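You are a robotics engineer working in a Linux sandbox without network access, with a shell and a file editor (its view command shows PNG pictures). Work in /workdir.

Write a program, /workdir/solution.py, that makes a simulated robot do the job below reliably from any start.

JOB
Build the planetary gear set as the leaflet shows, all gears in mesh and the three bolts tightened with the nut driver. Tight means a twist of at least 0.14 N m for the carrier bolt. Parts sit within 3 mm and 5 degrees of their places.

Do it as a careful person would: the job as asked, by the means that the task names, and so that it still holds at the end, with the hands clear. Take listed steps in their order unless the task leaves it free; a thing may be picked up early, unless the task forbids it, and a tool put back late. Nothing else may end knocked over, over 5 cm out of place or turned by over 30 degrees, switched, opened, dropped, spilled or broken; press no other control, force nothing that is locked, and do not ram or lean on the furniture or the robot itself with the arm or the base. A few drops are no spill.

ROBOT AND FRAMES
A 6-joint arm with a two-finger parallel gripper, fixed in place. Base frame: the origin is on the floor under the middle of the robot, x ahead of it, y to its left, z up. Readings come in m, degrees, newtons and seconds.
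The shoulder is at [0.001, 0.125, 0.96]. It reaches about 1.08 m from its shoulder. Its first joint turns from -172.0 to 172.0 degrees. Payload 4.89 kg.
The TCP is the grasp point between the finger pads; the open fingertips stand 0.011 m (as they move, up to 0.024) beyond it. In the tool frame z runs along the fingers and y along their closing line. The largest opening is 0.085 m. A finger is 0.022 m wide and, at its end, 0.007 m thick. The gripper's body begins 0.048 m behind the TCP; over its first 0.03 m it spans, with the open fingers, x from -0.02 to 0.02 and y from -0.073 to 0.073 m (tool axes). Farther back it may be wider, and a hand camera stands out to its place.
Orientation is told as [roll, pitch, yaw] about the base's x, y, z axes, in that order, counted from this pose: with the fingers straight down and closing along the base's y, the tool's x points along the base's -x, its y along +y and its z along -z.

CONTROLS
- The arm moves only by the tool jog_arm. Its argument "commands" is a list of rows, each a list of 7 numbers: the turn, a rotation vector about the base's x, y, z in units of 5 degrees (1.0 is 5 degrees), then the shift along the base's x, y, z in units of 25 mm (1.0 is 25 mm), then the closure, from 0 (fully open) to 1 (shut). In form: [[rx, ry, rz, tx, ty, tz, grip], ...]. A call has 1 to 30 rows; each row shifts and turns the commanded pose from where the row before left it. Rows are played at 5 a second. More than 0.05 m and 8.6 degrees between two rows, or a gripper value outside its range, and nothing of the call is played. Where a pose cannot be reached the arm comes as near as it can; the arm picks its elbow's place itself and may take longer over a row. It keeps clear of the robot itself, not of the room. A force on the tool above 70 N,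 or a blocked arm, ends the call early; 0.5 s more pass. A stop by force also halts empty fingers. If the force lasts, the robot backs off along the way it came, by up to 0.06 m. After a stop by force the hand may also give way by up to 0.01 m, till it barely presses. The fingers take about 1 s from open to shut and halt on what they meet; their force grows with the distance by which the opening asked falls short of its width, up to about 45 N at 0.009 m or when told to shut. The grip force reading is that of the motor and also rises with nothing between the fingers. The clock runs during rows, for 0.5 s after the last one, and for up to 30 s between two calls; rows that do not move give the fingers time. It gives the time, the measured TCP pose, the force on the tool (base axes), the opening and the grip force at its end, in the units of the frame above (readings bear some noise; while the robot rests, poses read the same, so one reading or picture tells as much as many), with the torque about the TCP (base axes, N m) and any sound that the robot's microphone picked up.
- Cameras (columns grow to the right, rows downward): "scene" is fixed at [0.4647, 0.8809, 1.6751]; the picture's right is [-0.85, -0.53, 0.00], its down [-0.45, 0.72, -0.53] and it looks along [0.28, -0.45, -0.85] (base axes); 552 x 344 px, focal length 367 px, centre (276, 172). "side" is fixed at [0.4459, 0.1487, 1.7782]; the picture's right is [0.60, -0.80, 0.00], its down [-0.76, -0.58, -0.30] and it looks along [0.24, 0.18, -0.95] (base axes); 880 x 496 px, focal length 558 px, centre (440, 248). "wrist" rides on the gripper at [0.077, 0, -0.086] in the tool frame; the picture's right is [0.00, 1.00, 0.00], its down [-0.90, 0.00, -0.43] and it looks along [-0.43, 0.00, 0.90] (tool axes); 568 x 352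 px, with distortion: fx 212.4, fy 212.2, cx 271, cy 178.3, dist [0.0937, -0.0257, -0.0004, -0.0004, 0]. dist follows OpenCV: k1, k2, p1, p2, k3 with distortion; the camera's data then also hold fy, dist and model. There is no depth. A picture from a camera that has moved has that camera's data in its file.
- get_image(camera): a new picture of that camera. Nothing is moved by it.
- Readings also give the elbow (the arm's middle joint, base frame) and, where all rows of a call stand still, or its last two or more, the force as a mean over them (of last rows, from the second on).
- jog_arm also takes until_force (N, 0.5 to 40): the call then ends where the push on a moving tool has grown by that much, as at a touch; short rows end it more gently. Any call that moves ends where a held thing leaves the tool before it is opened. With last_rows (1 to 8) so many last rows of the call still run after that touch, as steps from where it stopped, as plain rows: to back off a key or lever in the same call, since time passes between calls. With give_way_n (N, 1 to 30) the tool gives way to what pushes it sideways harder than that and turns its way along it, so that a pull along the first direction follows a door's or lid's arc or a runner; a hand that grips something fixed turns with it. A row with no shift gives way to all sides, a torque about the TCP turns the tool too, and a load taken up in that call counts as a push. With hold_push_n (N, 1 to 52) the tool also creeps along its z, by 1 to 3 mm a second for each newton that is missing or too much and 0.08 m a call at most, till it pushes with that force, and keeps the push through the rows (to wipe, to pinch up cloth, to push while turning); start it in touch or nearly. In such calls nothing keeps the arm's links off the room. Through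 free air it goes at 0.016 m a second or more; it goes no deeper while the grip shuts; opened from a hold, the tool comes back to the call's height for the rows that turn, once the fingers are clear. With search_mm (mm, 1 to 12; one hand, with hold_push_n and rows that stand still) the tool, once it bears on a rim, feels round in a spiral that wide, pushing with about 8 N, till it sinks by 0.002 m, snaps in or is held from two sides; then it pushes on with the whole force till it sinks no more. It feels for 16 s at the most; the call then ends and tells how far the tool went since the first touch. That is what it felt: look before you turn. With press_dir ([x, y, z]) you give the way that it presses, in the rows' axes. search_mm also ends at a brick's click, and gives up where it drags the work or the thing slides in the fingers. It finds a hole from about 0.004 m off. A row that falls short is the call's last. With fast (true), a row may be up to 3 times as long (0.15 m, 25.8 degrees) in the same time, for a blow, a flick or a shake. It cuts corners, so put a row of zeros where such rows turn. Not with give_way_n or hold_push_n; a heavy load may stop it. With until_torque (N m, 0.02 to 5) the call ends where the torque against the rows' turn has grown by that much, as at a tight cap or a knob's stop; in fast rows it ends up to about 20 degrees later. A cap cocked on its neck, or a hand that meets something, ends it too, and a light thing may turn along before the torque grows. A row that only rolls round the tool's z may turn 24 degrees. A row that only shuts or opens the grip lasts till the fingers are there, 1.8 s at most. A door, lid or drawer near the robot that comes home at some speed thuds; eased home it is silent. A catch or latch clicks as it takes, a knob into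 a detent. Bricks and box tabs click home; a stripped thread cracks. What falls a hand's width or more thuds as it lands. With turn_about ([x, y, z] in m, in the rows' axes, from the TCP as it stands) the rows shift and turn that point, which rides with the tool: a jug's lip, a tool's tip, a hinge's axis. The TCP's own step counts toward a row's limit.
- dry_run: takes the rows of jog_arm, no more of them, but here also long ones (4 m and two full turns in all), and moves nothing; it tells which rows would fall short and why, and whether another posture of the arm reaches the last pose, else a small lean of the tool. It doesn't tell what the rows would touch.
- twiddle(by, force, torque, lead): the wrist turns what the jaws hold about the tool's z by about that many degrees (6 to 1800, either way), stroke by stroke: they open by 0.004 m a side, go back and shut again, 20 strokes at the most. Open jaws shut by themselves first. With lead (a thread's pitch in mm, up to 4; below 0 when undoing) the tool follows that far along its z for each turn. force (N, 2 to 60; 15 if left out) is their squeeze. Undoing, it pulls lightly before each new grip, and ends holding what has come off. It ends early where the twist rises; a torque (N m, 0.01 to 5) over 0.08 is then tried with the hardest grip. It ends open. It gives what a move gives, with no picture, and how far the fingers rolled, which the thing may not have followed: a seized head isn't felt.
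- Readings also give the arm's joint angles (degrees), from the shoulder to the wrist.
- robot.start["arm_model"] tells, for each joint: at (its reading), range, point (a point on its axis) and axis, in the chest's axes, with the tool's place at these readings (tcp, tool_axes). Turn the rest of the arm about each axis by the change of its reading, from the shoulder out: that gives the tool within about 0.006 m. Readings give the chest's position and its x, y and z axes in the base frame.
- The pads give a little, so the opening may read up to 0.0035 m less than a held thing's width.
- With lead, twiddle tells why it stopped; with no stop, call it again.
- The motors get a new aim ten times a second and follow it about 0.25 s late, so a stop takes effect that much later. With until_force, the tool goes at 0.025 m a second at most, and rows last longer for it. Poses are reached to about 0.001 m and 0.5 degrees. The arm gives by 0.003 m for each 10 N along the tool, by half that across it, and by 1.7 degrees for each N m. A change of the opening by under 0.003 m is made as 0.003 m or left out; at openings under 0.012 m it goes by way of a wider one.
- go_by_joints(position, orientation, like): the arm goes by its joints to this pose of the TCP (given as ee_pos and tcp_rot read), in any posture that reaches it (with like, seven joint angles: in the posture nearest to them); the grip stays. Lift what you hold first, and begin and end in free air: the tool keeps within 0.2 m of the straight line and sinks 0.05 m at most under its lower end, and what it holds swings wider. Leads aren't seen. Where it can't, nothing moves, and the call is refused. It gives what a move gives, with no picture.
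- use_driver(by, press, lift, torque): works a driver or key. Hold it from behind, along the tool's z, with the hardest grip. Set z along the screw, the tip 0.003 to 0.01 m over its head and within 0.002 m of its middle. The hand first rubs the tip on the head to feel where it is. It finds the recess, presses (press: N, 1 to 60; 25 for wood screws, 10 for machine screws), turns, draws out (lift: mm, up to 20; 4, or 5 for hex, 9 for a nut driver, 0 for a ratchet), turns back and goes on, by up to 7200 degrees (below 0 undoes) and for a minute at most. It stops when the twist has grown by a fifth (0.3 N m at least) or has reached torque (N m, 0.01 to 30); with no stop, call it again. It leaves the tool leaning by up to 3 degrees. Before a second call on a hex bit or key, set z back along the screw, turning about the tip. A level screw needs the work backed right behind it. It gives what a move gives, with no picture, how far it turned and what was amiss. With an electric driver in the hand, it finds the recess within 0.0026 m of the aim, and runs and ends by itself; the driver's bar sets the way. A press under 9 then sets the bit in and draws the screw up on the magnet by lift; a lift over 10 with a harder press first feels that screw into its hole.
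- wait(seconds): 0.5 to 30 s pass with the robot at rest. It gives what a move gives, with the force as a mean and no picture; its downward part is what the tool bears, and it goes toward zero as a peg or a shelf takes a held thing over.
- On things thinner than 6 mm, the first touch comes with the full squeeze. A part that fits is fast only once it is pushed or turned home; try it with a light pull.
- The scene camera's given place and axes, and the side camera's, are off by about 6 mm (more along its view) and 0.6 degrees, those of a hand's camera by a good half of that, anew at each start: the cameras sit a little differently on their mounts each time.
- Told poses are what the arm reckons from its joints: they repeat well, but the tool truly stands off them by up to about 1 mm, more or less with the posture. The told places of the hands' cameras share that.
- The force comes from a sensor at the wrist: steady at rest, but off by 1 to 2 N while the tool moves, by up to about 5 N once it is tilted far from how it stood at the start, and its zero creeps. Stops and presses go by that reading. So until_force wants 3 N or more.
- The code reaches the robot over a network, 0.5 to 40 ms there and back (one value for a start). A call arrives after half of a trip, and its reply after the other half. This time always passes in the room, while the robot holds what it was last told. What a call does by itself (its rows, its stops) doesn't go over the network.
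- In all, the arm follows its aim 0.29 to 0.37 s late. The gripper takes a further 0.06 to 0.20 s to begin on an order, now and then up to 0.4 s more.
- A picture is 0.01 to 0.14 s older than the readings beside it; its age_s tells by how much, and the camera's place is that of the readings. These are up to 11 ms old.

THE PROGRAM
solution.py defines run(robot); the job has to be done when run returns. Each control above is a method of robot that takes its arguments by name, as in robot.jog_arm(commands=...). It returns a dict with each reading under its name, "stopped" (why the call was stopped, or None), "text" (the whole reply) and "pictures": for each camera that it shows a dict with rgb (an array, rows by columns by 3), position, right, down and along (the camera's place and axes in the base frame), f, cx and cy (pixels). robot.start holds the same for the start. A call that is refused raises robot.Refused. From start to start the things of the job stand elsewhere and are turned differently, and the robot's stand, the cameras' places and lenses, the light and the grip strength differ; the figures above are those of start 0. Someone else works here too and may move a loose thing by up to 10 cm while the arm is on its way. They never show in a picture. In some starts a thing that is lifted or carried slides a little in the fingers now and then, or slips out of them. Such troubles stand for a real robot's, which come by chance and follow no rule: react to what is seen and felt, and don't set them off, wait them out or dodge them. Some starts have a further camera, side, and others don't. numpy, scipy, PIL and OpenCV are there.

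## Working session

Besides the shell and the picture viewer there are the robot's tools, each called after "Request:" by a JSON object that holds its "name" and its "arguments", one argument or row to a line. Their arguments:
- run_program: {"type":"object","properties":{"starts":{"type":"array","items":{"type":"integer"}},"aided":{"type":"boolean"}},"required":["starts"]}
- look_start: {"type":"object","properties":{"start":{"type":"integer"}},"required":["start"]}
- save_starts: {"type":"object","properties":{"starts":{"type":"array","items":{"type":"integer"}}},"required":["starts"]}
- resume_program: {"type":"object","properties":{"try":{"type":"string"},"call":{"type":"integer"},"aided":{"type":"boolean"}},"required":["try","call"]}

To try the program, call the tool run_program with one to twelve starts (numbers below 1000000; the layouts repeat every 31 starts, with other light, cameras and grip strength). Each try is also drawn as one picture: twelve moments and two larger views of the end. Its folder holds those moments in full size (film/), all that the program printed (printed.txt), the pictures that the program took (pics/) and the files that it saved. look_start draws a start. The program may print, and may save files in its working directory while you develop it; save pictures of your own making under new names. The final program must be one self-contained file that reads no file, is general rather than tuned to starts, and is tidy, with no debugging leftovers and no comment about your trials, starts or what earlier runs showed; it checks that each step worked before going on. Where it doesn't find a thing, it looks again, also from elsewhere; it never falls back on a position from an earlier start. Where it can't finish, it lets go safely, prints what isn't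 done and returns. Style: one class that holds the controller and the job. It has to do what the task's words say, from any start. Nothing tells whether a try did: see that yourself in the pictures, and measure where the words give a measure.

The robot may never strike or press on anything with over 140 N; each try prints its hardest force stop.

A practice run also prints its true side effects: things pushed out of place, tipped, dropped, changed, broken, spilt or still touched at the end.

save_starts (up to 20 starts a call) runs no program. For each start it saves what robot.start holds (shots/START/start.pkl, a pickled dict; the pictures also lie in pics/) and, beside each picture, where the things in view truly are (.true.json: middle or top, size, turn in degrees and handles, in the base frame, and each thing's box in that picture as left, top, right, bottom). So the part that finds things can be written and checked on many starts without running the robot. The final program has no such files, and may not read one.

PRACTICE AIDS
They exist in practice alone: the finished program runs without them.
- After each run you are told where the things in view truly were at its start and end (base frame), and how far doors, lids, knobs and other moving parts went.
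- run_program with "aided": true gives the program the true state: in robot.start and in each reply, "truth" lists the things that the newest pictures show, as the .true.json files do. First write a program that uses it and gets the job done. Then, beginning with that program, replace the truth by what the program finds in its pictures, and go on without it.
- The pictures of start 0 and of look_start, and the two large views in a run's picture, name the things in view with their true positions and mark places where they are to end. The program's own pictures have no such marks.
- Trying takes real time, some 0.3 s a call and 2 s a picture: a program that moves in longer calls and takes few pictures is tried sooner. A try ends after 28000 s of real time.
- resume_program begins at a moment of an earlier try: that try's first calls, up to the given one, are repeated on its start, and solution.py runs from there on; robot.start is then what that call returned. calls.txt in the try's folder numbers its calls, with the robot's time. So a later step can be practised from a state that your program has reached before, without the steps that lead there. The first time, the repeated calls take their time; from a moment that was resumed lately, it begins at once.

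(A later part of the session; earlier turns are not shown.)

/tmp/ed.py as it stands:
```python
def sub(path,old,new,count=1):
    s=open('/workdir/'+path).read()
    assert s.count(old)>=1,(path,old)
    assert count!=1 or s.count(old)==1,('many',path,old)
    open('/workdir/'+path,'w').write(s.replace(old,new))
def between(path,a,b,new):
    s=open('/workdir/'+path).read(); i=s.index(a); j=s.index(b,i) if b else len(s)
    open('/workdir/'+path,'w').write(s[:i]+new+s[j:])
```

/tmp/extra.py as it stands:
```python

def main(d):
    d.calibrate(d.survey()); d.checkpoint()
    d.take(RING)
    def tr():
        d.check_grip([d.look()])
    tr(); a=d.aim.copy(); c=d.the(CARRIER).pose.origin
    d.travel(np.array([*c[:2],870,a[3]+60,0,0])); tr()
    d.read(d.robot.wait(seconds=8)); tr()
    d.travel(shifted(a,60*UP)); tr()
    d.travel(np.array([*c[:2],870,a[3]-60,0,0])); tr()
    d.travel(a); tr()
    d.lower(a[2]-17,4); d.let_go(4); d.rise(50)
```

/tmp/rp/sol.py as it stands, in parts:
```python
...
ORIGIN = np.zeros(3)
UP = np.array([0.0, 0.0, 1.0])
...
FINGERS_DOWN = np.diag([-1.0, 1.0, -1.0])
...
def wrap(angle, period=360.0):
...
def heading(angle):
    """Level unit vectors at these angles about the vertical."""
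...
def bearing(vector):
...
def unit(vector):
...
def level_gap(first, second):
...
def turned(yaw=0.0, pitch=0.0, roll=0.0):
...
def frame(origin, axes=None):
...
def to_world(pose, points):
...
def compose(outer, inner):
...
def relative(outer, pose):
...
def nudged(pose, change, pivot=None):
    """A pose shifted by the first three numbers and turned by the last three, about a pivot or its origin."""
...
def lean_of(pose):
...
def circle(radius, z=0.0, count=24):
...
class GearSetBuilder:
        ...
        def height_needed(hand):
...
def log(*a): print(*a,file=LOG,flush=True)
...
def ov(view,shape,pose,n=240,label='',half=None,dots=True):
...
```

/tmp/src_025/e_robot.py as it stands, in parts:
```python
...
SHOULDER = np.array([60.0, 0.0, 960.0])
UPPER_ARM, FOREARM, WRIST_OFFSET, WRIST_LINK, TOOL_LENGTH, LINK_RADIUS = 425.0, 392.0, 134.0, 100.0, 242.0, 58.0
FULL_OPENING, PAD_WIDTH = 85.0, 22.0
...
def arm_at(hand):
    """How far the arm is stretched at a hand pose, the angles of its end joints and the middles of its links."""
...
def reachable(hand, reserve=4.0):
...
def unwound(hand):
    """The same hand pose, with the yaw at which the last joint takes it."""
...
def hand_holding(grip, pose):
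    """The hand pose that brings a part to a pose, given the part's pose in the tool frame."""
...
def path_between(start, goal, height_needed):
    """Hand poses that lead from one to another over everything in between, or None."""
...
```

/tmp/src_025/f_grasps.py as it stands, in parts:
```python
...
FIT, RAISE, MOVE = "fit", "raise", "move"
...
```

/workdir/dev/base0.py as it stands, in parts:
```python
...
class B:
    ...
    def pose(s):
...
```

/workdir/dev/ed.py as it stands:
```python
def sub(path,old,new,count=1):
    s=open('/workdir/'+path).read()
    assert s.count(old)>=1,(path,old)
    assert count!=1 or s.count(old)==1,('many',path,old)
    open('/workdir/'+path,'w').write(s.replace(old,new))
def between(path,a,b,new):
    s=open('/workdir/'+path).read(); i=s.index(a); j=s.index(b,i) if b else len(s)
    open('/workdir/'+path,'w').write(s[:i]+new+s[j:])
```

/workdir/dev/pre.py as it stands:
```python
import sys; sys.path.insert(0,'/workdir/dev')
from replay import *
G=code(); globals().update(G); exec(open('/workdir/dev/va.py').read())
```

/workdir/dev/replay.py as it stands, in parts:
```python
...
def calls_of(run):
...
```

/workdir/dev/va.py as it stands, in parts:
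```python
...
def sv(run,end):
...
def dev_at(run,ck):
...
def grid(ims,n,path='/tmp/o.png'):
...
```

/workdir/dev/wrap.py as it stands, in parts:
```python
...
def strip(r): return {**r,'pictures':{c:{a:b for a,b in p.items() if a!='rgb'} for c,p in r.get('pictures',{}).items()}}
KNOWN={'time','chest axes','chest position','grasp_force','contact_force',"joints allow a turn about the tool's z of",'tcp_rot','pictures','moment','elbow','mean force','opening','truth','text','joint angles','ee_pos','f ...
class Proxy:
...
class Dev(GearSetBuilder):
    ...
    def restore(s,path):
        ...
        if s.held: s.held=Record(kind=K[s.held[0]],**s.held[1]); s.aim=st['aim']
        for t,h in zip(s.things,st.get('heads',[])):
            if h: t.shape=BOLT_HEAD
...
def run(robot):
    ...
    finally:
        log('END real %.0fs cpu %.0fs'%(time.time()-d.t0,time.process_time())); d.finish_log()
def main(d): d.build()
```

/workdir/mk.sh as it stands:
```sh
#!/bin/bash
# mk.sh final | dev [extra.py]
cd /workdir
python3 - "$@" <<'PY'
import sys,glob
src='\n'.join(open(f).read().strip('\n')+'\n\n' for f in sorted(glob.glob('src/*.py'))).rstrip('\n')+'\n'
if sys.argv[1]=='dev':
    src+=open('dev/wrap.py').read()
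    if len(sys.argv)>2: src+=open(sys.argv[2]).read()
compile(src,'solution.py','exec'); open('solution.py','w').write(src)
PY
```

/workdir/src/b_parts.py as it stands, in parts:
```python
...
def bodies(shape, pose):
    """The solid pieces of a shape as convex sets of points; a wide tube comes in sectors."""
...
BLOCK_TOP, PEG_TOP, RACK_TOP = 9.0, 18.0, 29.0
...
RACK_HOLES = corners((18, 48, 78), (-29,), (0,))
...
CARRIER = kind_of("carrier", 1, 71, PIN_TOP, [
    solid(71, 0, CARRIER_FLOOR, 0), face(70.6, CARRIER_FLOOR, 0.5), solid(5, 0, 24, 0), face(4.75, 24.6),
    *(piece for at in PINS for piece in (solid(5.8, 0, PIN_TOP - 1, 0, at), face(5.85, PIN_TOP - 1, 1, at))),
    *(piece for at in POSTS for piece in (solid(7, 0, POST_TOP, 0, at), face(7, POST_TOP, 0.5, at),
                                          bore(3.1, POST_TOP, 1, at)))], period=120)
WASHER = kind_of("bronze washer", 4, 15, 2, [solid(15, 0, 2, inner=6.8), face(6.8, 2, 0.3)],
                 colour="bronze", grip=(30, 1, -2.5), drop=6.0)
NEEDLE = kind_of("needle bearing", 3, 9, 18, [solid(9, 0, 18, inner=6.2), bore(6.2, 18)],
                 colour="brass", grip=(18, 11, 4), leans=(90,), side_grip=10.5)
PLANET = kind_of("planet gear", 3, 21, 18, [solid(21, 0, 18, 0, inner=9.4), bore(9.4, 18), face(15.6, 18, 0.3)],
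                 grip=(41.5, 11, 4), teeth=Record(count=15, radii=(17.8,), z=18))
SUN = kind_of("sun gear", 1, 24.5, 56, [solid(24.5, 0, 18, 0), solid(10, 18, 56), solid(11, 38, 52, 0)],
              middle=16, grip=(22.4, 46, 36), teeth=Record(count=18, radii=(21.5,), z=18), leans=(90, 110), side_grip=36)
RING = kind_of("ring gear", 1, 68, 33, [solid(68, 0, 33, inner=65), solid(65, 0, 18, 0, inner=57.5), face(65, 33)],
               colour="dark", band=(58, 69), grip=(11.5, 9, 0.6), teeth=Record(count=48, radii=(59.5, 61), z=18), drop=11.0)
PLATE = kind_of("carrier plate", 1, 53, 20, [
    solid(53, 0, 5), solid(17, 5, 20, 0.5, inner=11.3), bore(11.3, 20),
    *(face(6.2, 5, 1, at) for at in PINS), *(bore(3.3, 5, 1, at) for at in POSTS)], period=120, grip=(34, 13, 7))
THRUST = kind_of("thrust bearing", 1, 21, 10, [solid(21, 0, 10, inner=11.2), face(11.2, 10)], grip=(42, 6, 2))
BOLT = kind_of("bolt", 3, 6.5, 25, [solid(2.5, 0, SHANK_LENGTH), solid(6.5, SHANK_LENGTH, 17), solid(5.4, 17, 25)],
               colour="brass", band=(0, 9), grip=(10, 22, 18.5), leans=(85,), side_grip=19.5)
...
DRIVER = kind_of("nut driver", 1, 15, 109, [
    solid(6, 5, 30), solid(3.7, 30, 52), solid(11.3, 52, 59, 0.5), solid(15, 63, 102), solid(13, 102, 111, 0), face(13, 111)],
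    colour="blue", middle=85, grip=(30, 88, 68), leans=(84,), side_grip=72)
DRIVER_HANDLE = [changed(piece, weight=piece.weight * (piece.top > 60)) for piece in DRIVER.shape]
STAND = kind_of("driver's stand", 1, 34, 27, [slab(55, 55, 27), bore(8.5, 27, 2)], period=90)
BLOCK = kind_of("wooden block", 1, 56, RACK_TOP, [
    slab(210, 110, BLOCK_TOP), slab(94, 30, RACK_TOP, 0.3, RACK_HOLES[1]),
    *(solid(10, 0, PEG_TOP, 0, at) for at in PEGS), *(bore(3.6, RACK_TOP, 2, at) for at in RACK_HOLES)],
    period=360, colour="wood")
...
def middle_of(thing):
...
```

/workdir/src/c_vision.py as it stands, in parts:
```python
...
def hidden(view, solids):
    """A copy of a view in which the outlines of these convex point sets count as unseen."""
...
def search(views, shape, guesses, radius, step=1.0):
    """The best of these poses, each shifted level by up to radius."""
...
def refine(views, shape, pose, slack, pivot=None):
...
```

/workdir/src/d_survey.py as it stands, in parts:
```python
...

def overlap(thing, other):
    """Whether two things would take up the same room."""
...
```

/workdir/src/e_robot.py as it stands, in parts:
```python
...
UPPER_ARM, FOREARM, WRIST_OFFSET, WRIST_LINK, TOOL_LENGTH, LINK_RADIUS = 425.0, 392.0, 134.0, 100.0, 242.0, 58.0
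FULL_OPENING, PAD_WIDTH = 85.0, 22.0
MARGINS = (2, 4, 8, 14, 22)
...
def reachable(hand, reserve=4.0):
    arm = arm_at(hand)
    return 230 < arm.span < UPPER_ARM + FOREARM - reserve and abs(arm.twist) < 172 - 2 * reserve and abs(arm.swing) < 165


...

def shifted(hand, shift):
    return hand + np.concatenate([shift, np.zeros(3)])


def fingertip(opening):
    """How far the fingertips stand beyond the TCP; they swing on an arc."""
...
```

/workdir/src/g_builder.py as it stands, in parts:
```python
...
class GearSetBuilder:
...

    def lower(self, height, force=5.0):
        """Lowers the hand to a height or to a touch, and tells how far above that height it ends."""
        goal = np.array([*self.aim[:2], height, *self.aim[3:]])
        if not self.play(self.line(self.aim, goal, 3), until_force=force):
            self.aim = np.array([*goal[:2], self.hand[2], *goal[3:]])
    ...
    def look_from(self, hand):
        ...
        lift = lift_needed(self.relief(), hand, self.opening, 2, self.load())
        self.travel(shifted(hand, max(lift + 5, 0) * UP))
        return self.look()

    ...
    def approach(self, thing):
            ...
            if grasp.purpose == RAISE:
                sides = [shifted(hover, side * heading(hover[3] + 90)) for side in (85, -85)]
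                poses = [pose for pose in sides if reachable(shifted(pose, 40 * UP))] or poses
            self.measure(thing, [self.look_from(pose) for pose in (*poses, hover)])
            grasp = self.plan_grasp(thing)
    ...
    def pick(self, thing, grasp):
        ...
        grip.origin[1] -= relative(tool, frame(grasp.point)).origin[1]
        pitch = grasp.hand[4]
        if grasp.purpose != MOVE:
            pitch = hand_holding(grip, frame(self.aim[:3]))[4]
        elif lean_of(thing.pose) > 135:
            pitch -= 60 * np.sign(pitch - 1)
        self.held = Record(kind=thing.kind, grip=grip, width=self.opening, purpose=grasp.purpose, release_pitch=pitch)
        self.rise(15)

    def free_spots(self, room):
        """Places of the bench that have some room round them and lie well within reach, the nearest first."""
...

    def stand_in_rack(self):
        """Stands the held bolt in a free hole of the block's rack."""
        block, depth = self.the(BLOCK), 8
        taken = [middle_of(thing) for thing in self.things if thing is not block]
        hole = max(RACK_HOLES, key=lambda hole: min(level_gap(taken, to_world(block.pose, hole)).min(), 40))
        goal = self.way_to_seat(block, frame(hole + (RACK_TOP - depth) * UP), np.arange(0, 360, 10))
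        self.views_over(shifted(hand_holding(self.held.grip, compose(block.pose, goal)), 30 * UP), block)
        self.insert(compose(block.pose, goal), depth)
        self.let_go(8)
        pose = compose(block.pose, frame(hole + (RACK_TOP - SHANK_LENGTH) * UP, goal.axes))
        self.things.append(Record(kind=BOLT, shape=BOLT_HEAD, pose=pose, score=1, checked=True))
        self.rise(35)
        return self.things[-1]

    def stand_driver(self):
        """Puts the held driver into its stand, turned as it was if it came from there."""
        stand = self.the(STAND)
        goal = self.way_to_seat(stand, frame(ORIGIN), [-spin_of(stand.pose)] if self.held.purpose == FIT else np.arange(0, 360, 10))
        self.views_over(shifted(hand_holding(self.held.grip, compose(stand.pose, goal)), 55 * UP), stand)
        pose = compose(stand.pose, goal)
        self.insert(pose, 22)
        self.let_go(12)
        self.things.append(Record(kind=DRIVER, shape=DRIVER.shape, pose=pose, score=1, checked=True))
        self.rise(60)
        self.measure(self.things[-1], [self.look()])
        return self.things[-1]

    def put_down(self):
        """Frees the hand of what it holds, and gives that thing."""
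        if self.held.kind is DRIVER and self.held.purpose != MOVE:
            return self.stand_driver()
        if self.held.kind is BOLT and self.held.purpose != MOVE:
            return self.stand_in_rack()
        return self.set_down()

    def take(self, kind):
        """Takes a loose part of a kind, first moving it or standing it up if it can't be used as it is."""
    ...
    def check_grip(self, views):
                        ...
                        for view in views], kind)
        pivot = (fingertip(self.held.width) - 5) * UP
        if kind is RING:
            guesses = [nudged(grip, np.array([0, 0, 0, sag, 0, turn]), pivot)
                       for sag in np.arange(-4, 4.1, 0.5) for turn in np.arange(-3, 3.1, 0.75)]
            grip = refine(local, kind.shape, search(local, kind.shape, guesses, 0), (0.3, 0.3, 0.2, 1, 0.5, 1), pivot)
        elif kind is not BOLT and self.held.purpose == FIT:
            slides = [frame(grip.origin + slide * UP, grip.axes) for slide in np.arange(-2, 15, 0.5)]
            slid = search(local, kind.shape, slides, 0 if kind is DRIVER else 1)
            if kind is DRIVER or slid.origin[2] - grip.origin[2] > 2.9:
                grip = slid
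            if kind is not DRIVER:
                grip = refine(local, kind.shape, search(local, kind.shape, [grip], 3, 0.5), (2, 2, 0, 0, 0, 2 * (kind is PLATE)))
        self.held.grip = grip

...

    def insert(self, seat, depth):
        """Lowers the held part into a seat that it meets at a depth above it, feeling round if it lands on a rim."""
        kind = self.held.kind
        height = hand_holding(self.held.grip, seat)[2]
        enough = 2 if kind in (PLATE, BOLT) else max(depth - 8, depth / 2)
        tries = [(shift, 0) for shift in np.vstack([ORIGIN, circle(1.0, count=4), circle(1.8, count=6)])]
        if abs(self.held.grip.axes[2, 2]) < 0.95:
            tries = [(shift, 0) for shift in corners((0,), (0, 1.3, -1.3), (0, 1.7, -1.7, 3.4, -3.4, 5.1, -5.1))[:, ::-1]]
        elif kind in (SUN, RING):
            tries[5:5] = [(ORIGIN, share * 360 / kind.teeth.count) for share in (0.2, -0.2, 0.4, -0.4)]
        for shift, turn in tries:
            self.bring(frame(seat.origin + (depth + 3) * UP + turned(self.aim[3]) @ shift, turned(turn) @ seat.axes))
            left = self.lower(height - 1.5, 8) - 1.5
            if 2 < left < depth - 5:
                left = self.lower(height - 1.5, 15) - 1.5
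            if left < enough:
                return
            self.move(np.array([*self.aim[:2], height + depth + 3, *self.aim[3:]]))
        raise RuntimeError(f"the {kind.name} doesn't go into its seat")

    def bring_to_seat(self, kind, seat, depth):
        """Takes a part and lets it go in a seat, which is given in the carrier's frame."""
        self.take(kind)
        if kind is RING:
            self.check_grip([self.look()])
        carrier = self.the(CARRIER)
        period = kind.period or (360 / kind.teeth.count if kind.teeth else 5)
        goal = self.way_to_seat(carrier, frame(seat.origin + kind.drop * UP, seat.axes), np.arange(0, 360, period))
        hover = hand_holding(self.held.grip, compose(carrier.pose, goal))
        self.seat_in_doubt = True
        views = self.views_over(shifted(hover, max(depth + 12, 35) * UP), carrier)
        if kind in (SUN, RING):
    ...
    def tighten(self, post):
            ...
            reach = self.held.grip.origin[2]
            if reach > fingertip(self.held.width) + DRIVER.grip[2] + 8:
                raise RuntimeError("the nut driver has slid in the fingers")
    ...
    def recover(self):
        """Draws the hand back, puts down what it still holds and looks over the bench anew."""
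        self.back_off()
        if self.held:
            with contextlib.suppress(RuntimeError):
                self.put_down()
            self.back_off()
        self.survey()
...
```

```bash
cd /workdir; cat > /tmp/e2.py <<'EOF'
import sys; sys.path.insert(0,'/workdir/dev')
from ed import *
B,V,S,R,GR,G='src/b_parts.py','src/c_vision.py','src/d_survey.py','src/e_robot.py','src/f_grasps.py','src/g_builder.py'
between(S,'def find_things(','def overlap','''def found_again(views, things):
    """Those of the things that some view shows, each fitted anew near its place."""
    showing = [(thing, best_views(views, middle_of(thing))) for thing in things]
    return [recognise(views, thing.kind, thing.shape, [thing.pose], 4) for thing, views in showing if views]


def find_things(views, chart, bench, bare, known, fitted, held):
    """The things on the bench, other than the fitted and held parts; known ones are also sought where they were."""
    def missing(kind):
        return kind.count - sum(part.kind is kind for part in (*things, *fitted, *held))

    maps = colour_maps(views, chart, bench)
    things = find_block(views, chart, maps["wood"], bench)
    racked = [racked_bolt(block, hole) for block in things for hole in RACK_HOLES]
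    things += [bolt for bolt in found_again(views, racked) if bolt.score > 0.35]
    for group in ((CARRIER, RING, PLATE), (DRIVER,), (STAND,), (SUN, PLANET, THRUST), (WASHER,), (NEEDLE, BOLT)):
        count, candidates = sum(map(missing, group)), []
        if group[0] is WASHER:
            tall = [points for thing in things if thing.kind in (SUN, DRIVER) for points in bodies(thing.shape, thing.pose)]
            views = [hidden(view, tall) for view in views]
        for kind in filter(missing, group):
            for spot in spots_for(kind, chart, maps, things, bare, count):
                candidates += candidates_at(views, kind, spot + floor_at(spot, bench, things) * UP, fitted)
            candidates += found_again(views, [thing for thing in known if thing.kind is kind])
        for thing in sorted(candidates, key=lambda thing: -thing.score):
            spare = 2 * (thing.kind.colour == "brass")
            least = 0.15 if thing.kind in (CARRIER, STAND) else 0.22
            if thing.score > least and missing(thing.kind) + spare > 0 and not any(overlap(thing, other) for other in things):
                things.append(thing)
                gaps = level_gap(chart.points, middle_of(thing))
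                for colour in maps.values():
                    colour[(gaps < thing.kind.radius + 5) & (gaps > thing.kind.band[0] - 8)] = 0
    return things


''')
EOF
python3 /tmp/e2.py; cat > /tmp/t1.py <<'EOF'
exec(open('/workdir/dev/pre.py').read())
import re
ims=[]
run='025_start2'
L=open('/workdir/runs/'+run+'/log.txt').read()
cks=[int(x) for x in re.findall(r'CK (\d+)',L)]
for n in (606,665,733,894,938):
    d=dev_at(run,max(c for c in cks if c<=n)); views=sv(run,n)
    chart=d.chart; bare=bare_bench(views,chart,d.bench); maps=colour_maps(views,chart,d.bench)
    out=[]
    for spot in spots_for(DRIVER,chart,maps,[],bare,1):
        for c in candidates_at(views,DRIVER,spot+d.bench*UP,[]):
            ring=np.mean(look_up(chart,bare,middle_of(c)+circle(48,count=36)))
            out.append((c.score,c,ring))
    out.sort(key=lambda x:-x[0])
    print(n,[( '%.2f'%s,middle_of(c).round()[:2].tolist(),int(lean_of(c.pose)),int(bearing(c.pose.axes[:,2])),'%.2f'%r) for s,c,r in out[:4]],flush=True)
    for s,c,r in out[:3]:
        v=best_views(views,middle_of(c)); ims.append(ov(v[0],c.shape,c.pose,n=240,label='%d %.2f'%(n,s),half=70))
    del views
grid(ims,6)
EOF
python3 /tmp/t1.py
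```

```text
606 [('0.49', [649.0, 119.0], 85, 145, '1.00'), ('0.45', [649.0, 119.0], 86, 145, '1.00'), ('0.33', [516.0, -479.0], 0, 0, '0.25'), ('0.27', [522.0, -485.0], 90, -178, '0.28')]
665 [('0.46', [973.0, 15.0], 87, 125, '0.86'), ('0.40', [977.0, 9.0], 85, 127, '0.89'), ('0.34', [980.0, -448.0], 85, 12, '0.58'), ('0.29', [516.0, -477.0], 0, 0, '0.28')]
733 [('0.45', [648.0, -5.0], 88, 17, '0.83'), ('0.33', [530.0, -446.0], 0, 0, '0.44'), ('0.30', [640.0, -8.0], 85, 19, '0.83'), ('0.30', [529.0, -448.0], 86, 167, '0.42')]
894 [('0.36', [979.0, -452.0], 88, 9, '0.53'), ('0.29', [516.0, -479.0], 0, 0, '0.25'), ('0.25', [1063.0, -480.0], 80, -5, '0.36'), ('0.23', [509.0, -499.0], 87, 75, '0.14')]
938 [('0.34', [532.0, -440.0], 0, 0, '0.47'), ('0.34', [516.0, -479.0], 0, 0, '0.28'), ('0.30', [509.0, -493.0], 83, 61, '0.19'), ('0.30', [530.0, -435.0], 80, 157, '0.47')]
```

View /tmp/o.png

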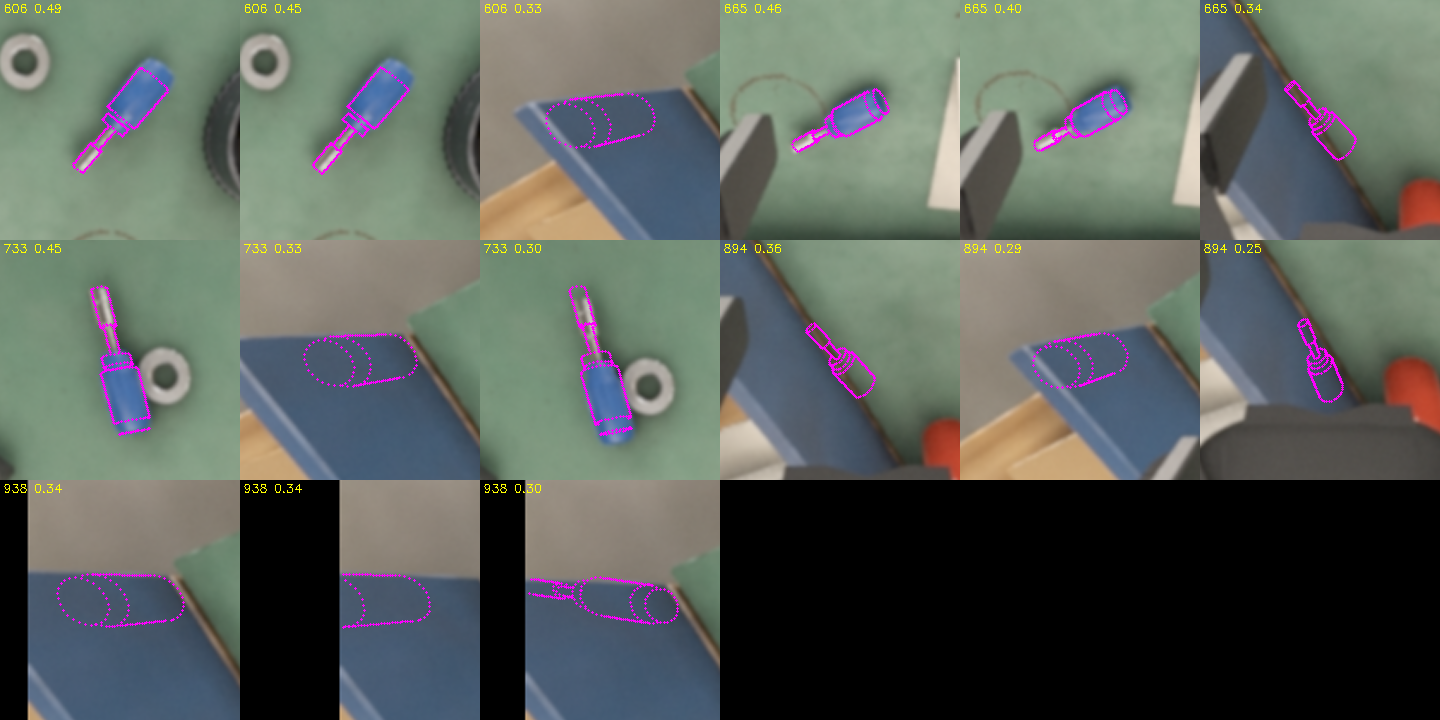

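```bash
cd /workdir; cat > /tmp/e3.py <<'EOF'
import sys; sys.path.insert(0,'/workdir/dev')
from ed import *
B,V,S,R,GR,G='src/b_parts.py','src/c_vision.py','src/d_survey.py','src/e_robot.py','src/f_grasps.py','src/g_builder.py'
sub(S,'''            least = 0.15 if thing.kind in (CARRIER, STAND) else 0.22
            if thing.score > least and missing(thing.kind) + spare > 0 and not any(overlap(thing, other) for other in things):
''','''            if missing(thing.kind) + spare > 0 and credible(thing, chart, bare) and not any(overlap(thing, other) for other in things):
''')
sub(S,'def overlap(','''def credible(thing, chart, bare):
    """Whether a candidate fits well enough; large blue things can pass for a driver, but have no bench round them."""
    if thing.kind is DRIVER and look_up(chart, bare, middle_of(thing) + circle(48)).mean() < 0.7:
        return thing.score > 0.44
    return thing.score > (0.15 if thing.kind in (CARRIER, STAND) else 0.22)


def overlap(''')
sub(R,'def fingertip(','''def orbited(hand, point, turn):
    """A hand pose, carried round the vertical through a point."""
    return unwound(np.array([*(point + turned(turn) @ (hand[:3] - point)), hand[3] + turn, *hand[4:]]))


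def within_reach(hand):
    """A hand pose, drawn in toward the shoulder if the arm would be fully stretched there."""
    for _ in range(12):
        if arm_at(shifted(hand, 15 * UP)).span > UPPER_ARM + FOREARM - 4:
            hand = shifted(hand, 6 * heading(bearing(SHOULDER - hand[:3])))
    return hand


def fingertip(''')
sub(G,'''        self.travel(shifted(hand, max(lift + 5, 0) * UP))
''','''        self.travel(within_reach(shifted(hand, max(lift + 5, 0) * UP)))
''')
sub(G,'''    def lower(self, height, force=5.0):
        """Lowers the hand to a height or to a touch, and tells how far above that height it ends."""
        goal = np.array([*self.aim[:2], height, *self.aim[3:]])
        if not self.play(self.line(self.aim, goal, 3), until_force=force):''','''    def lower(self, height, force=5.0, step=3.0):
        """Lowers the hand to a height or to a touch, and tells how far above that height it ends."""
        goal = np.array([*self.aim[:2], height, *self.aim[3:]])
        if not self.play(self.line(self.aim, goal, step), until_force=force):''')
sub(G,'''                sides = [shifted(hover, side * heading(hover[3] + 90)) for side in (85, -85)]
                poses = [pose for pose in sides if reachable(shifted(pose, 40 * UP))] or poses
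''','''                sides = [orbited(hover, grasp.point, turn) for turn in (35, -35)]
                poses = [pose for pose in sides if reachable(shifted(pose, 40 * UP), 8)] or poses
''')
between(G,'        pitch = grasp.hand[4]\n','    def free_spots','''        pitch = grasp.hand[4]
        if grasp.purpose != MOVE:
            pitch = upright_pitch(grip)
        elif lean_of(thing.pose) > 135:
            pitch -= 60 * np.sign(pitch - 1)
        self.held = Record(kind=thing.kind, grip=grip, width=self.opening, purpose=grasp.purpose, release_pitch=pitch)
        self.rise(15)

''')
sub(R,'def shifted(','''def upright_pitch(grip):
    """The pitch of the hand at which a held part is upright."""
    return hand_holding(grip, frame(ORIGIN))[4]


def shifted(''')
between(G,'    def stand_in_rack(','    def put_down','''    def stand_in_rack(self):
        """Stands the held bolt in a free hole of the block's rack."""
        block, depth = self.the(BLOCK), 8
        taken = [middle_of(thing) for thing in self.things if thing is not block]
        hole = max(RACK_HOLES, key=lambda hole: min(level_gap(taken, to_world(block.pose, hole)).min(), 40))
        self.check_grip([self.look()])
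        goal = self.way_to_seat(block, frame(hole + (RACK_TOP - depth) * UP), np.arange(0, 360, 10))
        self.views_over(shifted(hand_holding(self.held.grip, compose(block.pose, goal)), 30 * UP), block)
        self.insert(compose(block.pose, goal), depth)
        self.let_go(8)
        self.things.append(racked_bolt(block, hole))
        self.things[-1].pose.axes = block.pose.axes @ goal.axes
        self.rise(35)
        return self.things[-1]

    def stand_driver(self):
        """Puts the held driver into its stand, turned as it was if it came from there, and leaning if the stand is far off."""
        stand, spins = self.the(STAND), [0] if self.held.purpose == FIT else np.arange(0, 360, 10)
        self.check_grip([self.look()])
        foot, axis = stand.pose.origin, heading(bearing(stand.pose.origin - SHOULDER) - 90)
        for lean in (0, 2, 4, 6, 8):
            seat = nudged(frame(foot), np.concatenate([ORIGIN, lean * axis]), foot + 16 * UP)
            hands = [hand_holding(self.held.grip, compose(seat, frame(ORIGIN, turned(spin)))) for spin in spins]
            if min(arm_at(shifted(hand, 60 * UP)).span for hand in hands) < FULL_SPAN - 6:
                break
        goal = self.way_to_seat(stand, relative(stand.pose, seat), spins)
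        self.views_over(shifted(hand_holding(self.held.grip, compose(stand.pose, goal)), 55 * UP), stand)
        pose = compose(stand.pose, goal)
        self.insert(pose, 22)
        self.let_go(12)
        self.things.append(Record(kind=DRIVER, shape=DRIVER_HANDLE, pose=pose, score=1, checked=True))
        self.rise(60)
        self.measure(self.things[-1], [self.look()])
        return self.things[-1]

''')
sub(R,'''FULL_OPENING, PAD_WIDTH''','''FULL_SPAN = UPPER_ARM + FOREARM
FULL_OPENING, PAD_WIDTH''')
sub(R,'arm.span < UPPER_ARM + FOREARM - reserve','arm.span < FULL_SPAN - reserve')
sub(R,'span > UPPER_ARM + FOREARM - 4','span > FULL_SPAN - 4')
between(G,'        elif kind is not BOLT and self.held.purpose == FIT:','        self.held.grip = grip','''        elif self.held.purpose == RAISE:
            pivot = to_world(grip, (kind.grip[1] - 1) * UP)
            guesses = [nudged(grip, np.array([*(slide * grip.axes[:, 2]), 0, tilt, 0]), pivot)
                       for tilt in range(-42, 43, 3) for slide in (-1, 0, 1)]
            grip = refine(local, kind.shape, search(local, kind.shape, guesses, 0), (0.5, 0.3, 0.5, 2, 5, 2), pivot)
        elif kind is DRIVER:
            grip = search(local, DRIVER_HANDLE, slides, 0)
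        elif kind is not BOLT:
            slid = search(local, kind.shape, slides, 1)
            grip = slid if slid.origin[2] - grip.origin[2] > 2.9 else grip
            grip = refine(local, kind.shape, search(local, kind.shape, [grip], 3, 0.5), (2, 2, 0, 0, 0, 2 * (kind is PLATE)))
''')
sub(G,'''        pivot = (fingertip(self.held.width) - 5) * UP
        if kind is RING:
''','''        slides = [frame(grip.origin + slide * UP, grip.axes) for slide in np.arange(-2, 15, 0.5)]
        if kind is RING:
            pivot = (fingertip(self.held.width) - 5) * UP
''')
between(G,'    def insert(','    def bring_to_seat','''    def insert(self, seat, depth):
        """Lowers the held part into a seat that it meets at a depth above it, feeling round if it lands on a rim.

        A part that was raised from its side turns in the fingers at a light push, so it is looked at after each miss.
        """
        kind, raised = self.held.kind, self.held.purpose == RAISE
        enough = 2 if kind in (PLATE, BOLT) else max(depth - 8, depth / 2)
        overshoot = 0 if kind.drop else 1.5
        tries = [(shift, 0) for shift in np.vstack([ORIGIN, circle(1.0, count=4), circle(1.8, count=6)])]
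        if raised:
            tries = [(shift * [1, 0.7, 0], 0) for shift in np.vstack([ORIGIN, circle(1.8, count=2), circle(3.4, count=2),
                                                                       circle(2.2, count=8)[[1, 3, 5, 7]]])]
        elif kind in (SUN, RING):
            tries[5:5] = [(ORIGIN, share * 360 / kind.teeth.count) for share in (0.2, -0.2, 0.4, -0.4)]
        pitch = upright_pitch(self.held.grip)
        for shift, turn in tries:
            height = hand_holding(self.held.grip, seat)[2]
            self.bring(frame(seat.origin + (depth + 3) * UP + turned(self.aim[3]) @ shift, turned(turn) @ seat.axes))
            left = self.lower(height - overshoot, *((4, 1.2) if raised else (8, 3))) - overshoot
            if 2 < left < depth - 5:
                left = self.lower(height - overshoot, 8 if raised else 15) - overshoot
            if left < enough:
                return
            self.move(np.array([*self.aim[:2], height + depth + 3, *self.aim[3:]]))
            if raised:
                self.check_grip([self.look()])
                if abs(upright_pitch(self.held.grip) - pitch) > 15:
                    break
        raise RuntimeError(f"the {kind.name} doesn't go into its seat")

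''')
sub(G,'''            if reach > fingertip(self.held.width) + DRIVER.grip[2] + 8:''','''            if abs(reach - fingertip(self.held.width) - DRIVER.grip[2]) > 8:''')
sub(G,'''        self.back_off()
        if self.held:
            with contextlib''','''        self.back_off()
        if self.held and self.held.purpose == RAISE:
            self.held.purpose, self.held.release_pitch = MOVE, min(upright_pitch(self.held.grip) + 90, 60)
        if self.held:
            with contextlib''')
sub('dev/wrap.py',"'fingers rolled','strokes'}","'fingers rolled','strokes','stops so far'}")
sub('dev/wrap.py',"        for t,h in zip(s.things,st.get('heads',[])):","        for t in s.things:\n            if t.kind is DRIVER and lean_of(t.pose)<45: t.shape=DRIVER_HANDLE\n        for t,h in zip(s.things,st.get('heads',[])):")
EOF
python3 /tmp/e3.py; grep -m2 ODD runs/025_start7/log.txt; ./mk.sh dev
cat > /tmp/t2.py <<'EOF'
exec(open('/workdir/dev/pre.py').read())
for r in (877,900,912,924,940):
    out=[]
    for lean in (0,2,4,6,8):
        foot=np.array([60+r,0,740.]); axis=heading(-90.)
        seat=nudged(frame(foot),np.concatenate([ORIGIN,lean*axis]),foot+16*UP)
        h=hand_holding(frame([0,0,91.],FINGERS_DOWN),seat); out.append(arm_at(shifted(h,60*UP)).span)
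    print(r,np.array(out),h)
a=unwound(np.array([506,239,911,-125,60,0.])); print(a,arm_at(a).twist,arm_at(a).swing)
for g in ([500,-200,970,-24,10,0],[300,-400,970,-60,10,0],[500,240,970,30,10,0]):
    g=unwound(np.array(g,float)); p=np.linspace(a,g,12); print([(int(arm_at(h).twist),int(arm_at(h).span)) for h in p])
EOF
python3 /tmp/t2.py; dev/seg.sh 025_start8 0 99999 | grep -B3 -A1 'no way' | head -12
```

```text
877 [785.98 774.31 762.69 751.14 739.66] [926.56  -0.   830.27  -0.    -8.     0.  ]
900 [808.69 797.04 785.44 773.9  762.44] [949.56  -0.   830.27  -0.    -8.     0.  ]
912 [820.55 808.9  797.31 785.78 774.34] [961.56  -0.   830.27  -0.    -8.     0.  ]
924 [832.41 820.77 809.18 797.67 786.23] [973.56  -0.   830.27  -0.    -8.     0.  ]
940 [848.23 836.6  825.03 813.52 802.1 ] [989.56  -0.   830.27   0.    -8.     0.  ]
[ 506.  239.  911. -125.   60.    0.] 130.22321032127633 -12.07746655272203
[(130, 222), (102, 246), (79, 297), (64, 349), (53, 394), (43, 430), (35, 457), (26, 476), (17, 487), (8, 491), (-2, 490), (-14, 487)]
[(130, 222), (101, 217), (76, 250), (59, 289), (48, 324), (38, 354), (30, 381), (22, 403), (13, 423), (5, 440), (-4, 456), (-14, 473)]
[(130, 222), (104, 265), (83, 328), (67, 390), (56, 442), (46, 483), (37, 511), (28, 528), (19, 534), (9, 531), (-2, 520), (-15, 503)]
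TROUBLE #369 RuntimeError('the fingers missed the bolt') in ['fit', 'bring_to_seat', 'take', 'pick', 'pick']
 #372 7 [506.3 239.2 911. ] [-125.4 60.1 0.4] F [-1.4, 1.8, -1.2] M [-0.03, -0.18, -0.35] op 22.1 0.0 
 #373 1 [506.3 239.2 911.1] [-125.5 60.1 0.4] F [-1.5, 1.7, -1.3] M [-0.02, -0.19, -0.35] op 85.2 0.0 
TROUBLE #373 RuntimeError('there is no way for the arm to a pose') in ['<lambda>', 'recover', 'survey', 'travel']
 #376 1 [506.3 239.2 911.1] [-125.5 60.1 0.4] F [-1.3, 1.6, -0.8] M [-0.06, -0.15, -0.33] op 85.2 0.2 
 #377 1 [506.3 239.2 911.1] [-125.5 60.1 0.4] F [-1.3, 1.7, -1.0] M [-0.06, -0.15, -0.34] op 85.2 0.0 
TROUBLE #377 RuntimeError('there is no way for the arm to a pose') in ['<lambda>', 'recover', 'survey', 'travel']
 #380 1 [506.3 239.2 911.1] [-125.5 60.1 0.4] F [-1.5, 1.7, -1.2] M [-0.02, -0.18, -0.36] op 85.2 0.1 
 #381 1 [506.3 239.2 911.1] [-125.5 60.1 0.4] F [-1.7, 2.0, -1.5] M [-0.02, -0.23, -0.4] op 85.2 0.0 
TROUBLE #381 RuntimeError('there is no way for the arm to a pose') in ['<lambda>', 'recover', 'survey', 'travel']
 #384 1 [506.3 239.2 911.1] [-125.5 60.1 0.4] F [-1.4, 1.8, -1.3] M [-0.03, -0.18, -0.35] op 85.2 0.1 
 #385 1 [506.3 239.2 911.1] [-125.5 60.1 0.4] F [-1.5, 1.8, -1.2] M [-0.03, -0.18, -0.36] op 85.2 0.1 
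```

```bash
cd /workdir; cat > /tmp/e4.py <<'EOF'
import sys; sys.path.insert(0,'/workdir/dev')
from ed import *
R='src/e_robot.py'
between(R,'def reachable(','def unwound','''def reachable(hand, reserve=4.0):
    arm = arm_at(hand)
    return (190 + 10 * reserve < arm.span < FULL_SPAN - reserve
            and abs(arm.twist) < 172 - 2 * reserve and abs(arm.swing) < 165)


''')
between(R,'def path_between(',None,'''def path_between(start, goal, height_needed):
    """Hand poses that lead from one to another over everything in between, or None.

    Where the straight way is out of reach, the path bulges in or out, and the hand stands upright on the way.
    """
    middle = (start + goal) / 2
    inward = unit((SHOULDER - middle[:3]) * [1, 1, 0])
    for righting, bulge in itertools.product((0, 1), (0, 60, 140, -80, 240, -200)):
        length = level_gap(start, goal) + np.pi * abs(bulge)
        turn = np.linalg.norm(goal[3:] - start[3:]) + np.pi * righting * np.abs([start[4:], goal[4:]]).max()
        shares = np.linspace(0, 1, 2 + int(max(length / 30, turn / 7.5)))[:, None]
        path = start + shares * (goal - start)
        path[:, :3] += bulge * np.sin(np.pi * shares) * inward
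        path[:, 4:] *= 1 - righting * np.sin(np.pi * shares)
        heights = np.array([max(hand[2], height_needed(hand)) for hand in path])
        steps = np.abs(np.arange(len(path))[:, None] - np.arange(len(path)))
        path[:, 2] = (heights - 15 * np.maximum(steps - 1, 0)).max(axis=1)
        twists = [arm_at(hand).twist for hand in path]
        if all(reachable(hand, 0) for hand in path) and np.abs(np.diff(twists)).max() < 90:
            return path
    return None
''')
EOF
python3 /tmp/e4.py; cat > /tmp/t2.py <<'EOF'
exec(open('/workdir/dev/pre.py').read())
run,calls=calls_of('025_start8'); print([(j['range']) for j in calls[0][2]['arm_model']['joints']] if 'joints' in calls[0][2]['arm_model'] else calls[0][2]['arm_model'])
rng=np.random.default_rng(0)
def pose():
    while 1:
        r=rng.uniform(400,1060); b=rng.uniform(-70,70); p=rng.choice([0,0,0,0,16,-25,-40,40,60,60,-30])
        h=unwound(np.array([*(SHOULDER*[1,1,0]+r*heading(b))[:2],rng.uniform(770,830),rng.uniform(-180,180),p,0.]))
        if reachable(h) and reachable(shifted(h,60*UP)): return shifted(h,45*UP)
bad=0;N=700; mx=0
for i in range(N):
    a,b=pose(),pose()
    if i%3==0:
        a[2]=910
        if arm_at(a).span>816: continue
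    p=path_between(a,b,lambda h: 860 if min(level_gap(h,a),level_gap(h,b))>70 else 0)
    if p is None: bad+=1; print(a,b,'%.0f %.0f %.0f %.0f'%(arm_at(a).span,arm_at(b).span,arm_at(a).twist,arm_at(b).twist)) if bad<14 else 0
    else: mx=np.maximum(mx,[np.linalg.norm(np.diff(p[:,:3],axis=0),axis=1).max(),np.linalg.norm(np.diff(p[:,3:],axis=0),axis=1).max()])
print(bad,N,mx)
EOF
python3 /tmp/t2.py | cut -c1-400
```

```text
{'at': [39.95, 3.27, 0.0, 105.04, 108.39, 90.02, 39.93], 'range': [[-170.0, 170.0], [-95.0, 112.0], [0.0, 0.0], [2.0, 164.0], [-66.0, 273.0], [-170.0, 170.0], [-175.0, 175.0]], 'point': [[0.06, 0.0, 0.0], [-0.0286, 0.1058, 0.0], [-0.0286, 0.1058, 0.0], [0.0741, 0.0209, 0.4243], [0.3594, 0.2599, 0.3012], [0.2778, 0.3573, 0.3012], [0.3546, 0.4215, 0.2013]], 'axis': [[0.0, 0.0, 1.0], [-0.6421, 0.7666
0 700 [33.54  7.5 ]
```

```bash
cd /workdir; python3 - <<'EOF'
import sys; sys.path.insert(0,'/workdir/dev')
from ed import *
sub('dev/wrap.py',"log('END real %.0fs cpu %.0fs'%(time.time()-d.t0,time.process_time()))","import resource; log('END real %.0fs cpu %.0fs mem %d'%(time.time()-d.t0,time.process_time(),resource.getrusage(0).ru_maxrss/1000))")
sub('dev/wrap.py',"MAXT=7","MAXT=10")
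EOF
./mk.sh dev; python3 -m pyflakes solution.py 2>&1 | head -5
```

```text
python3.13: No module named pyflakes
```

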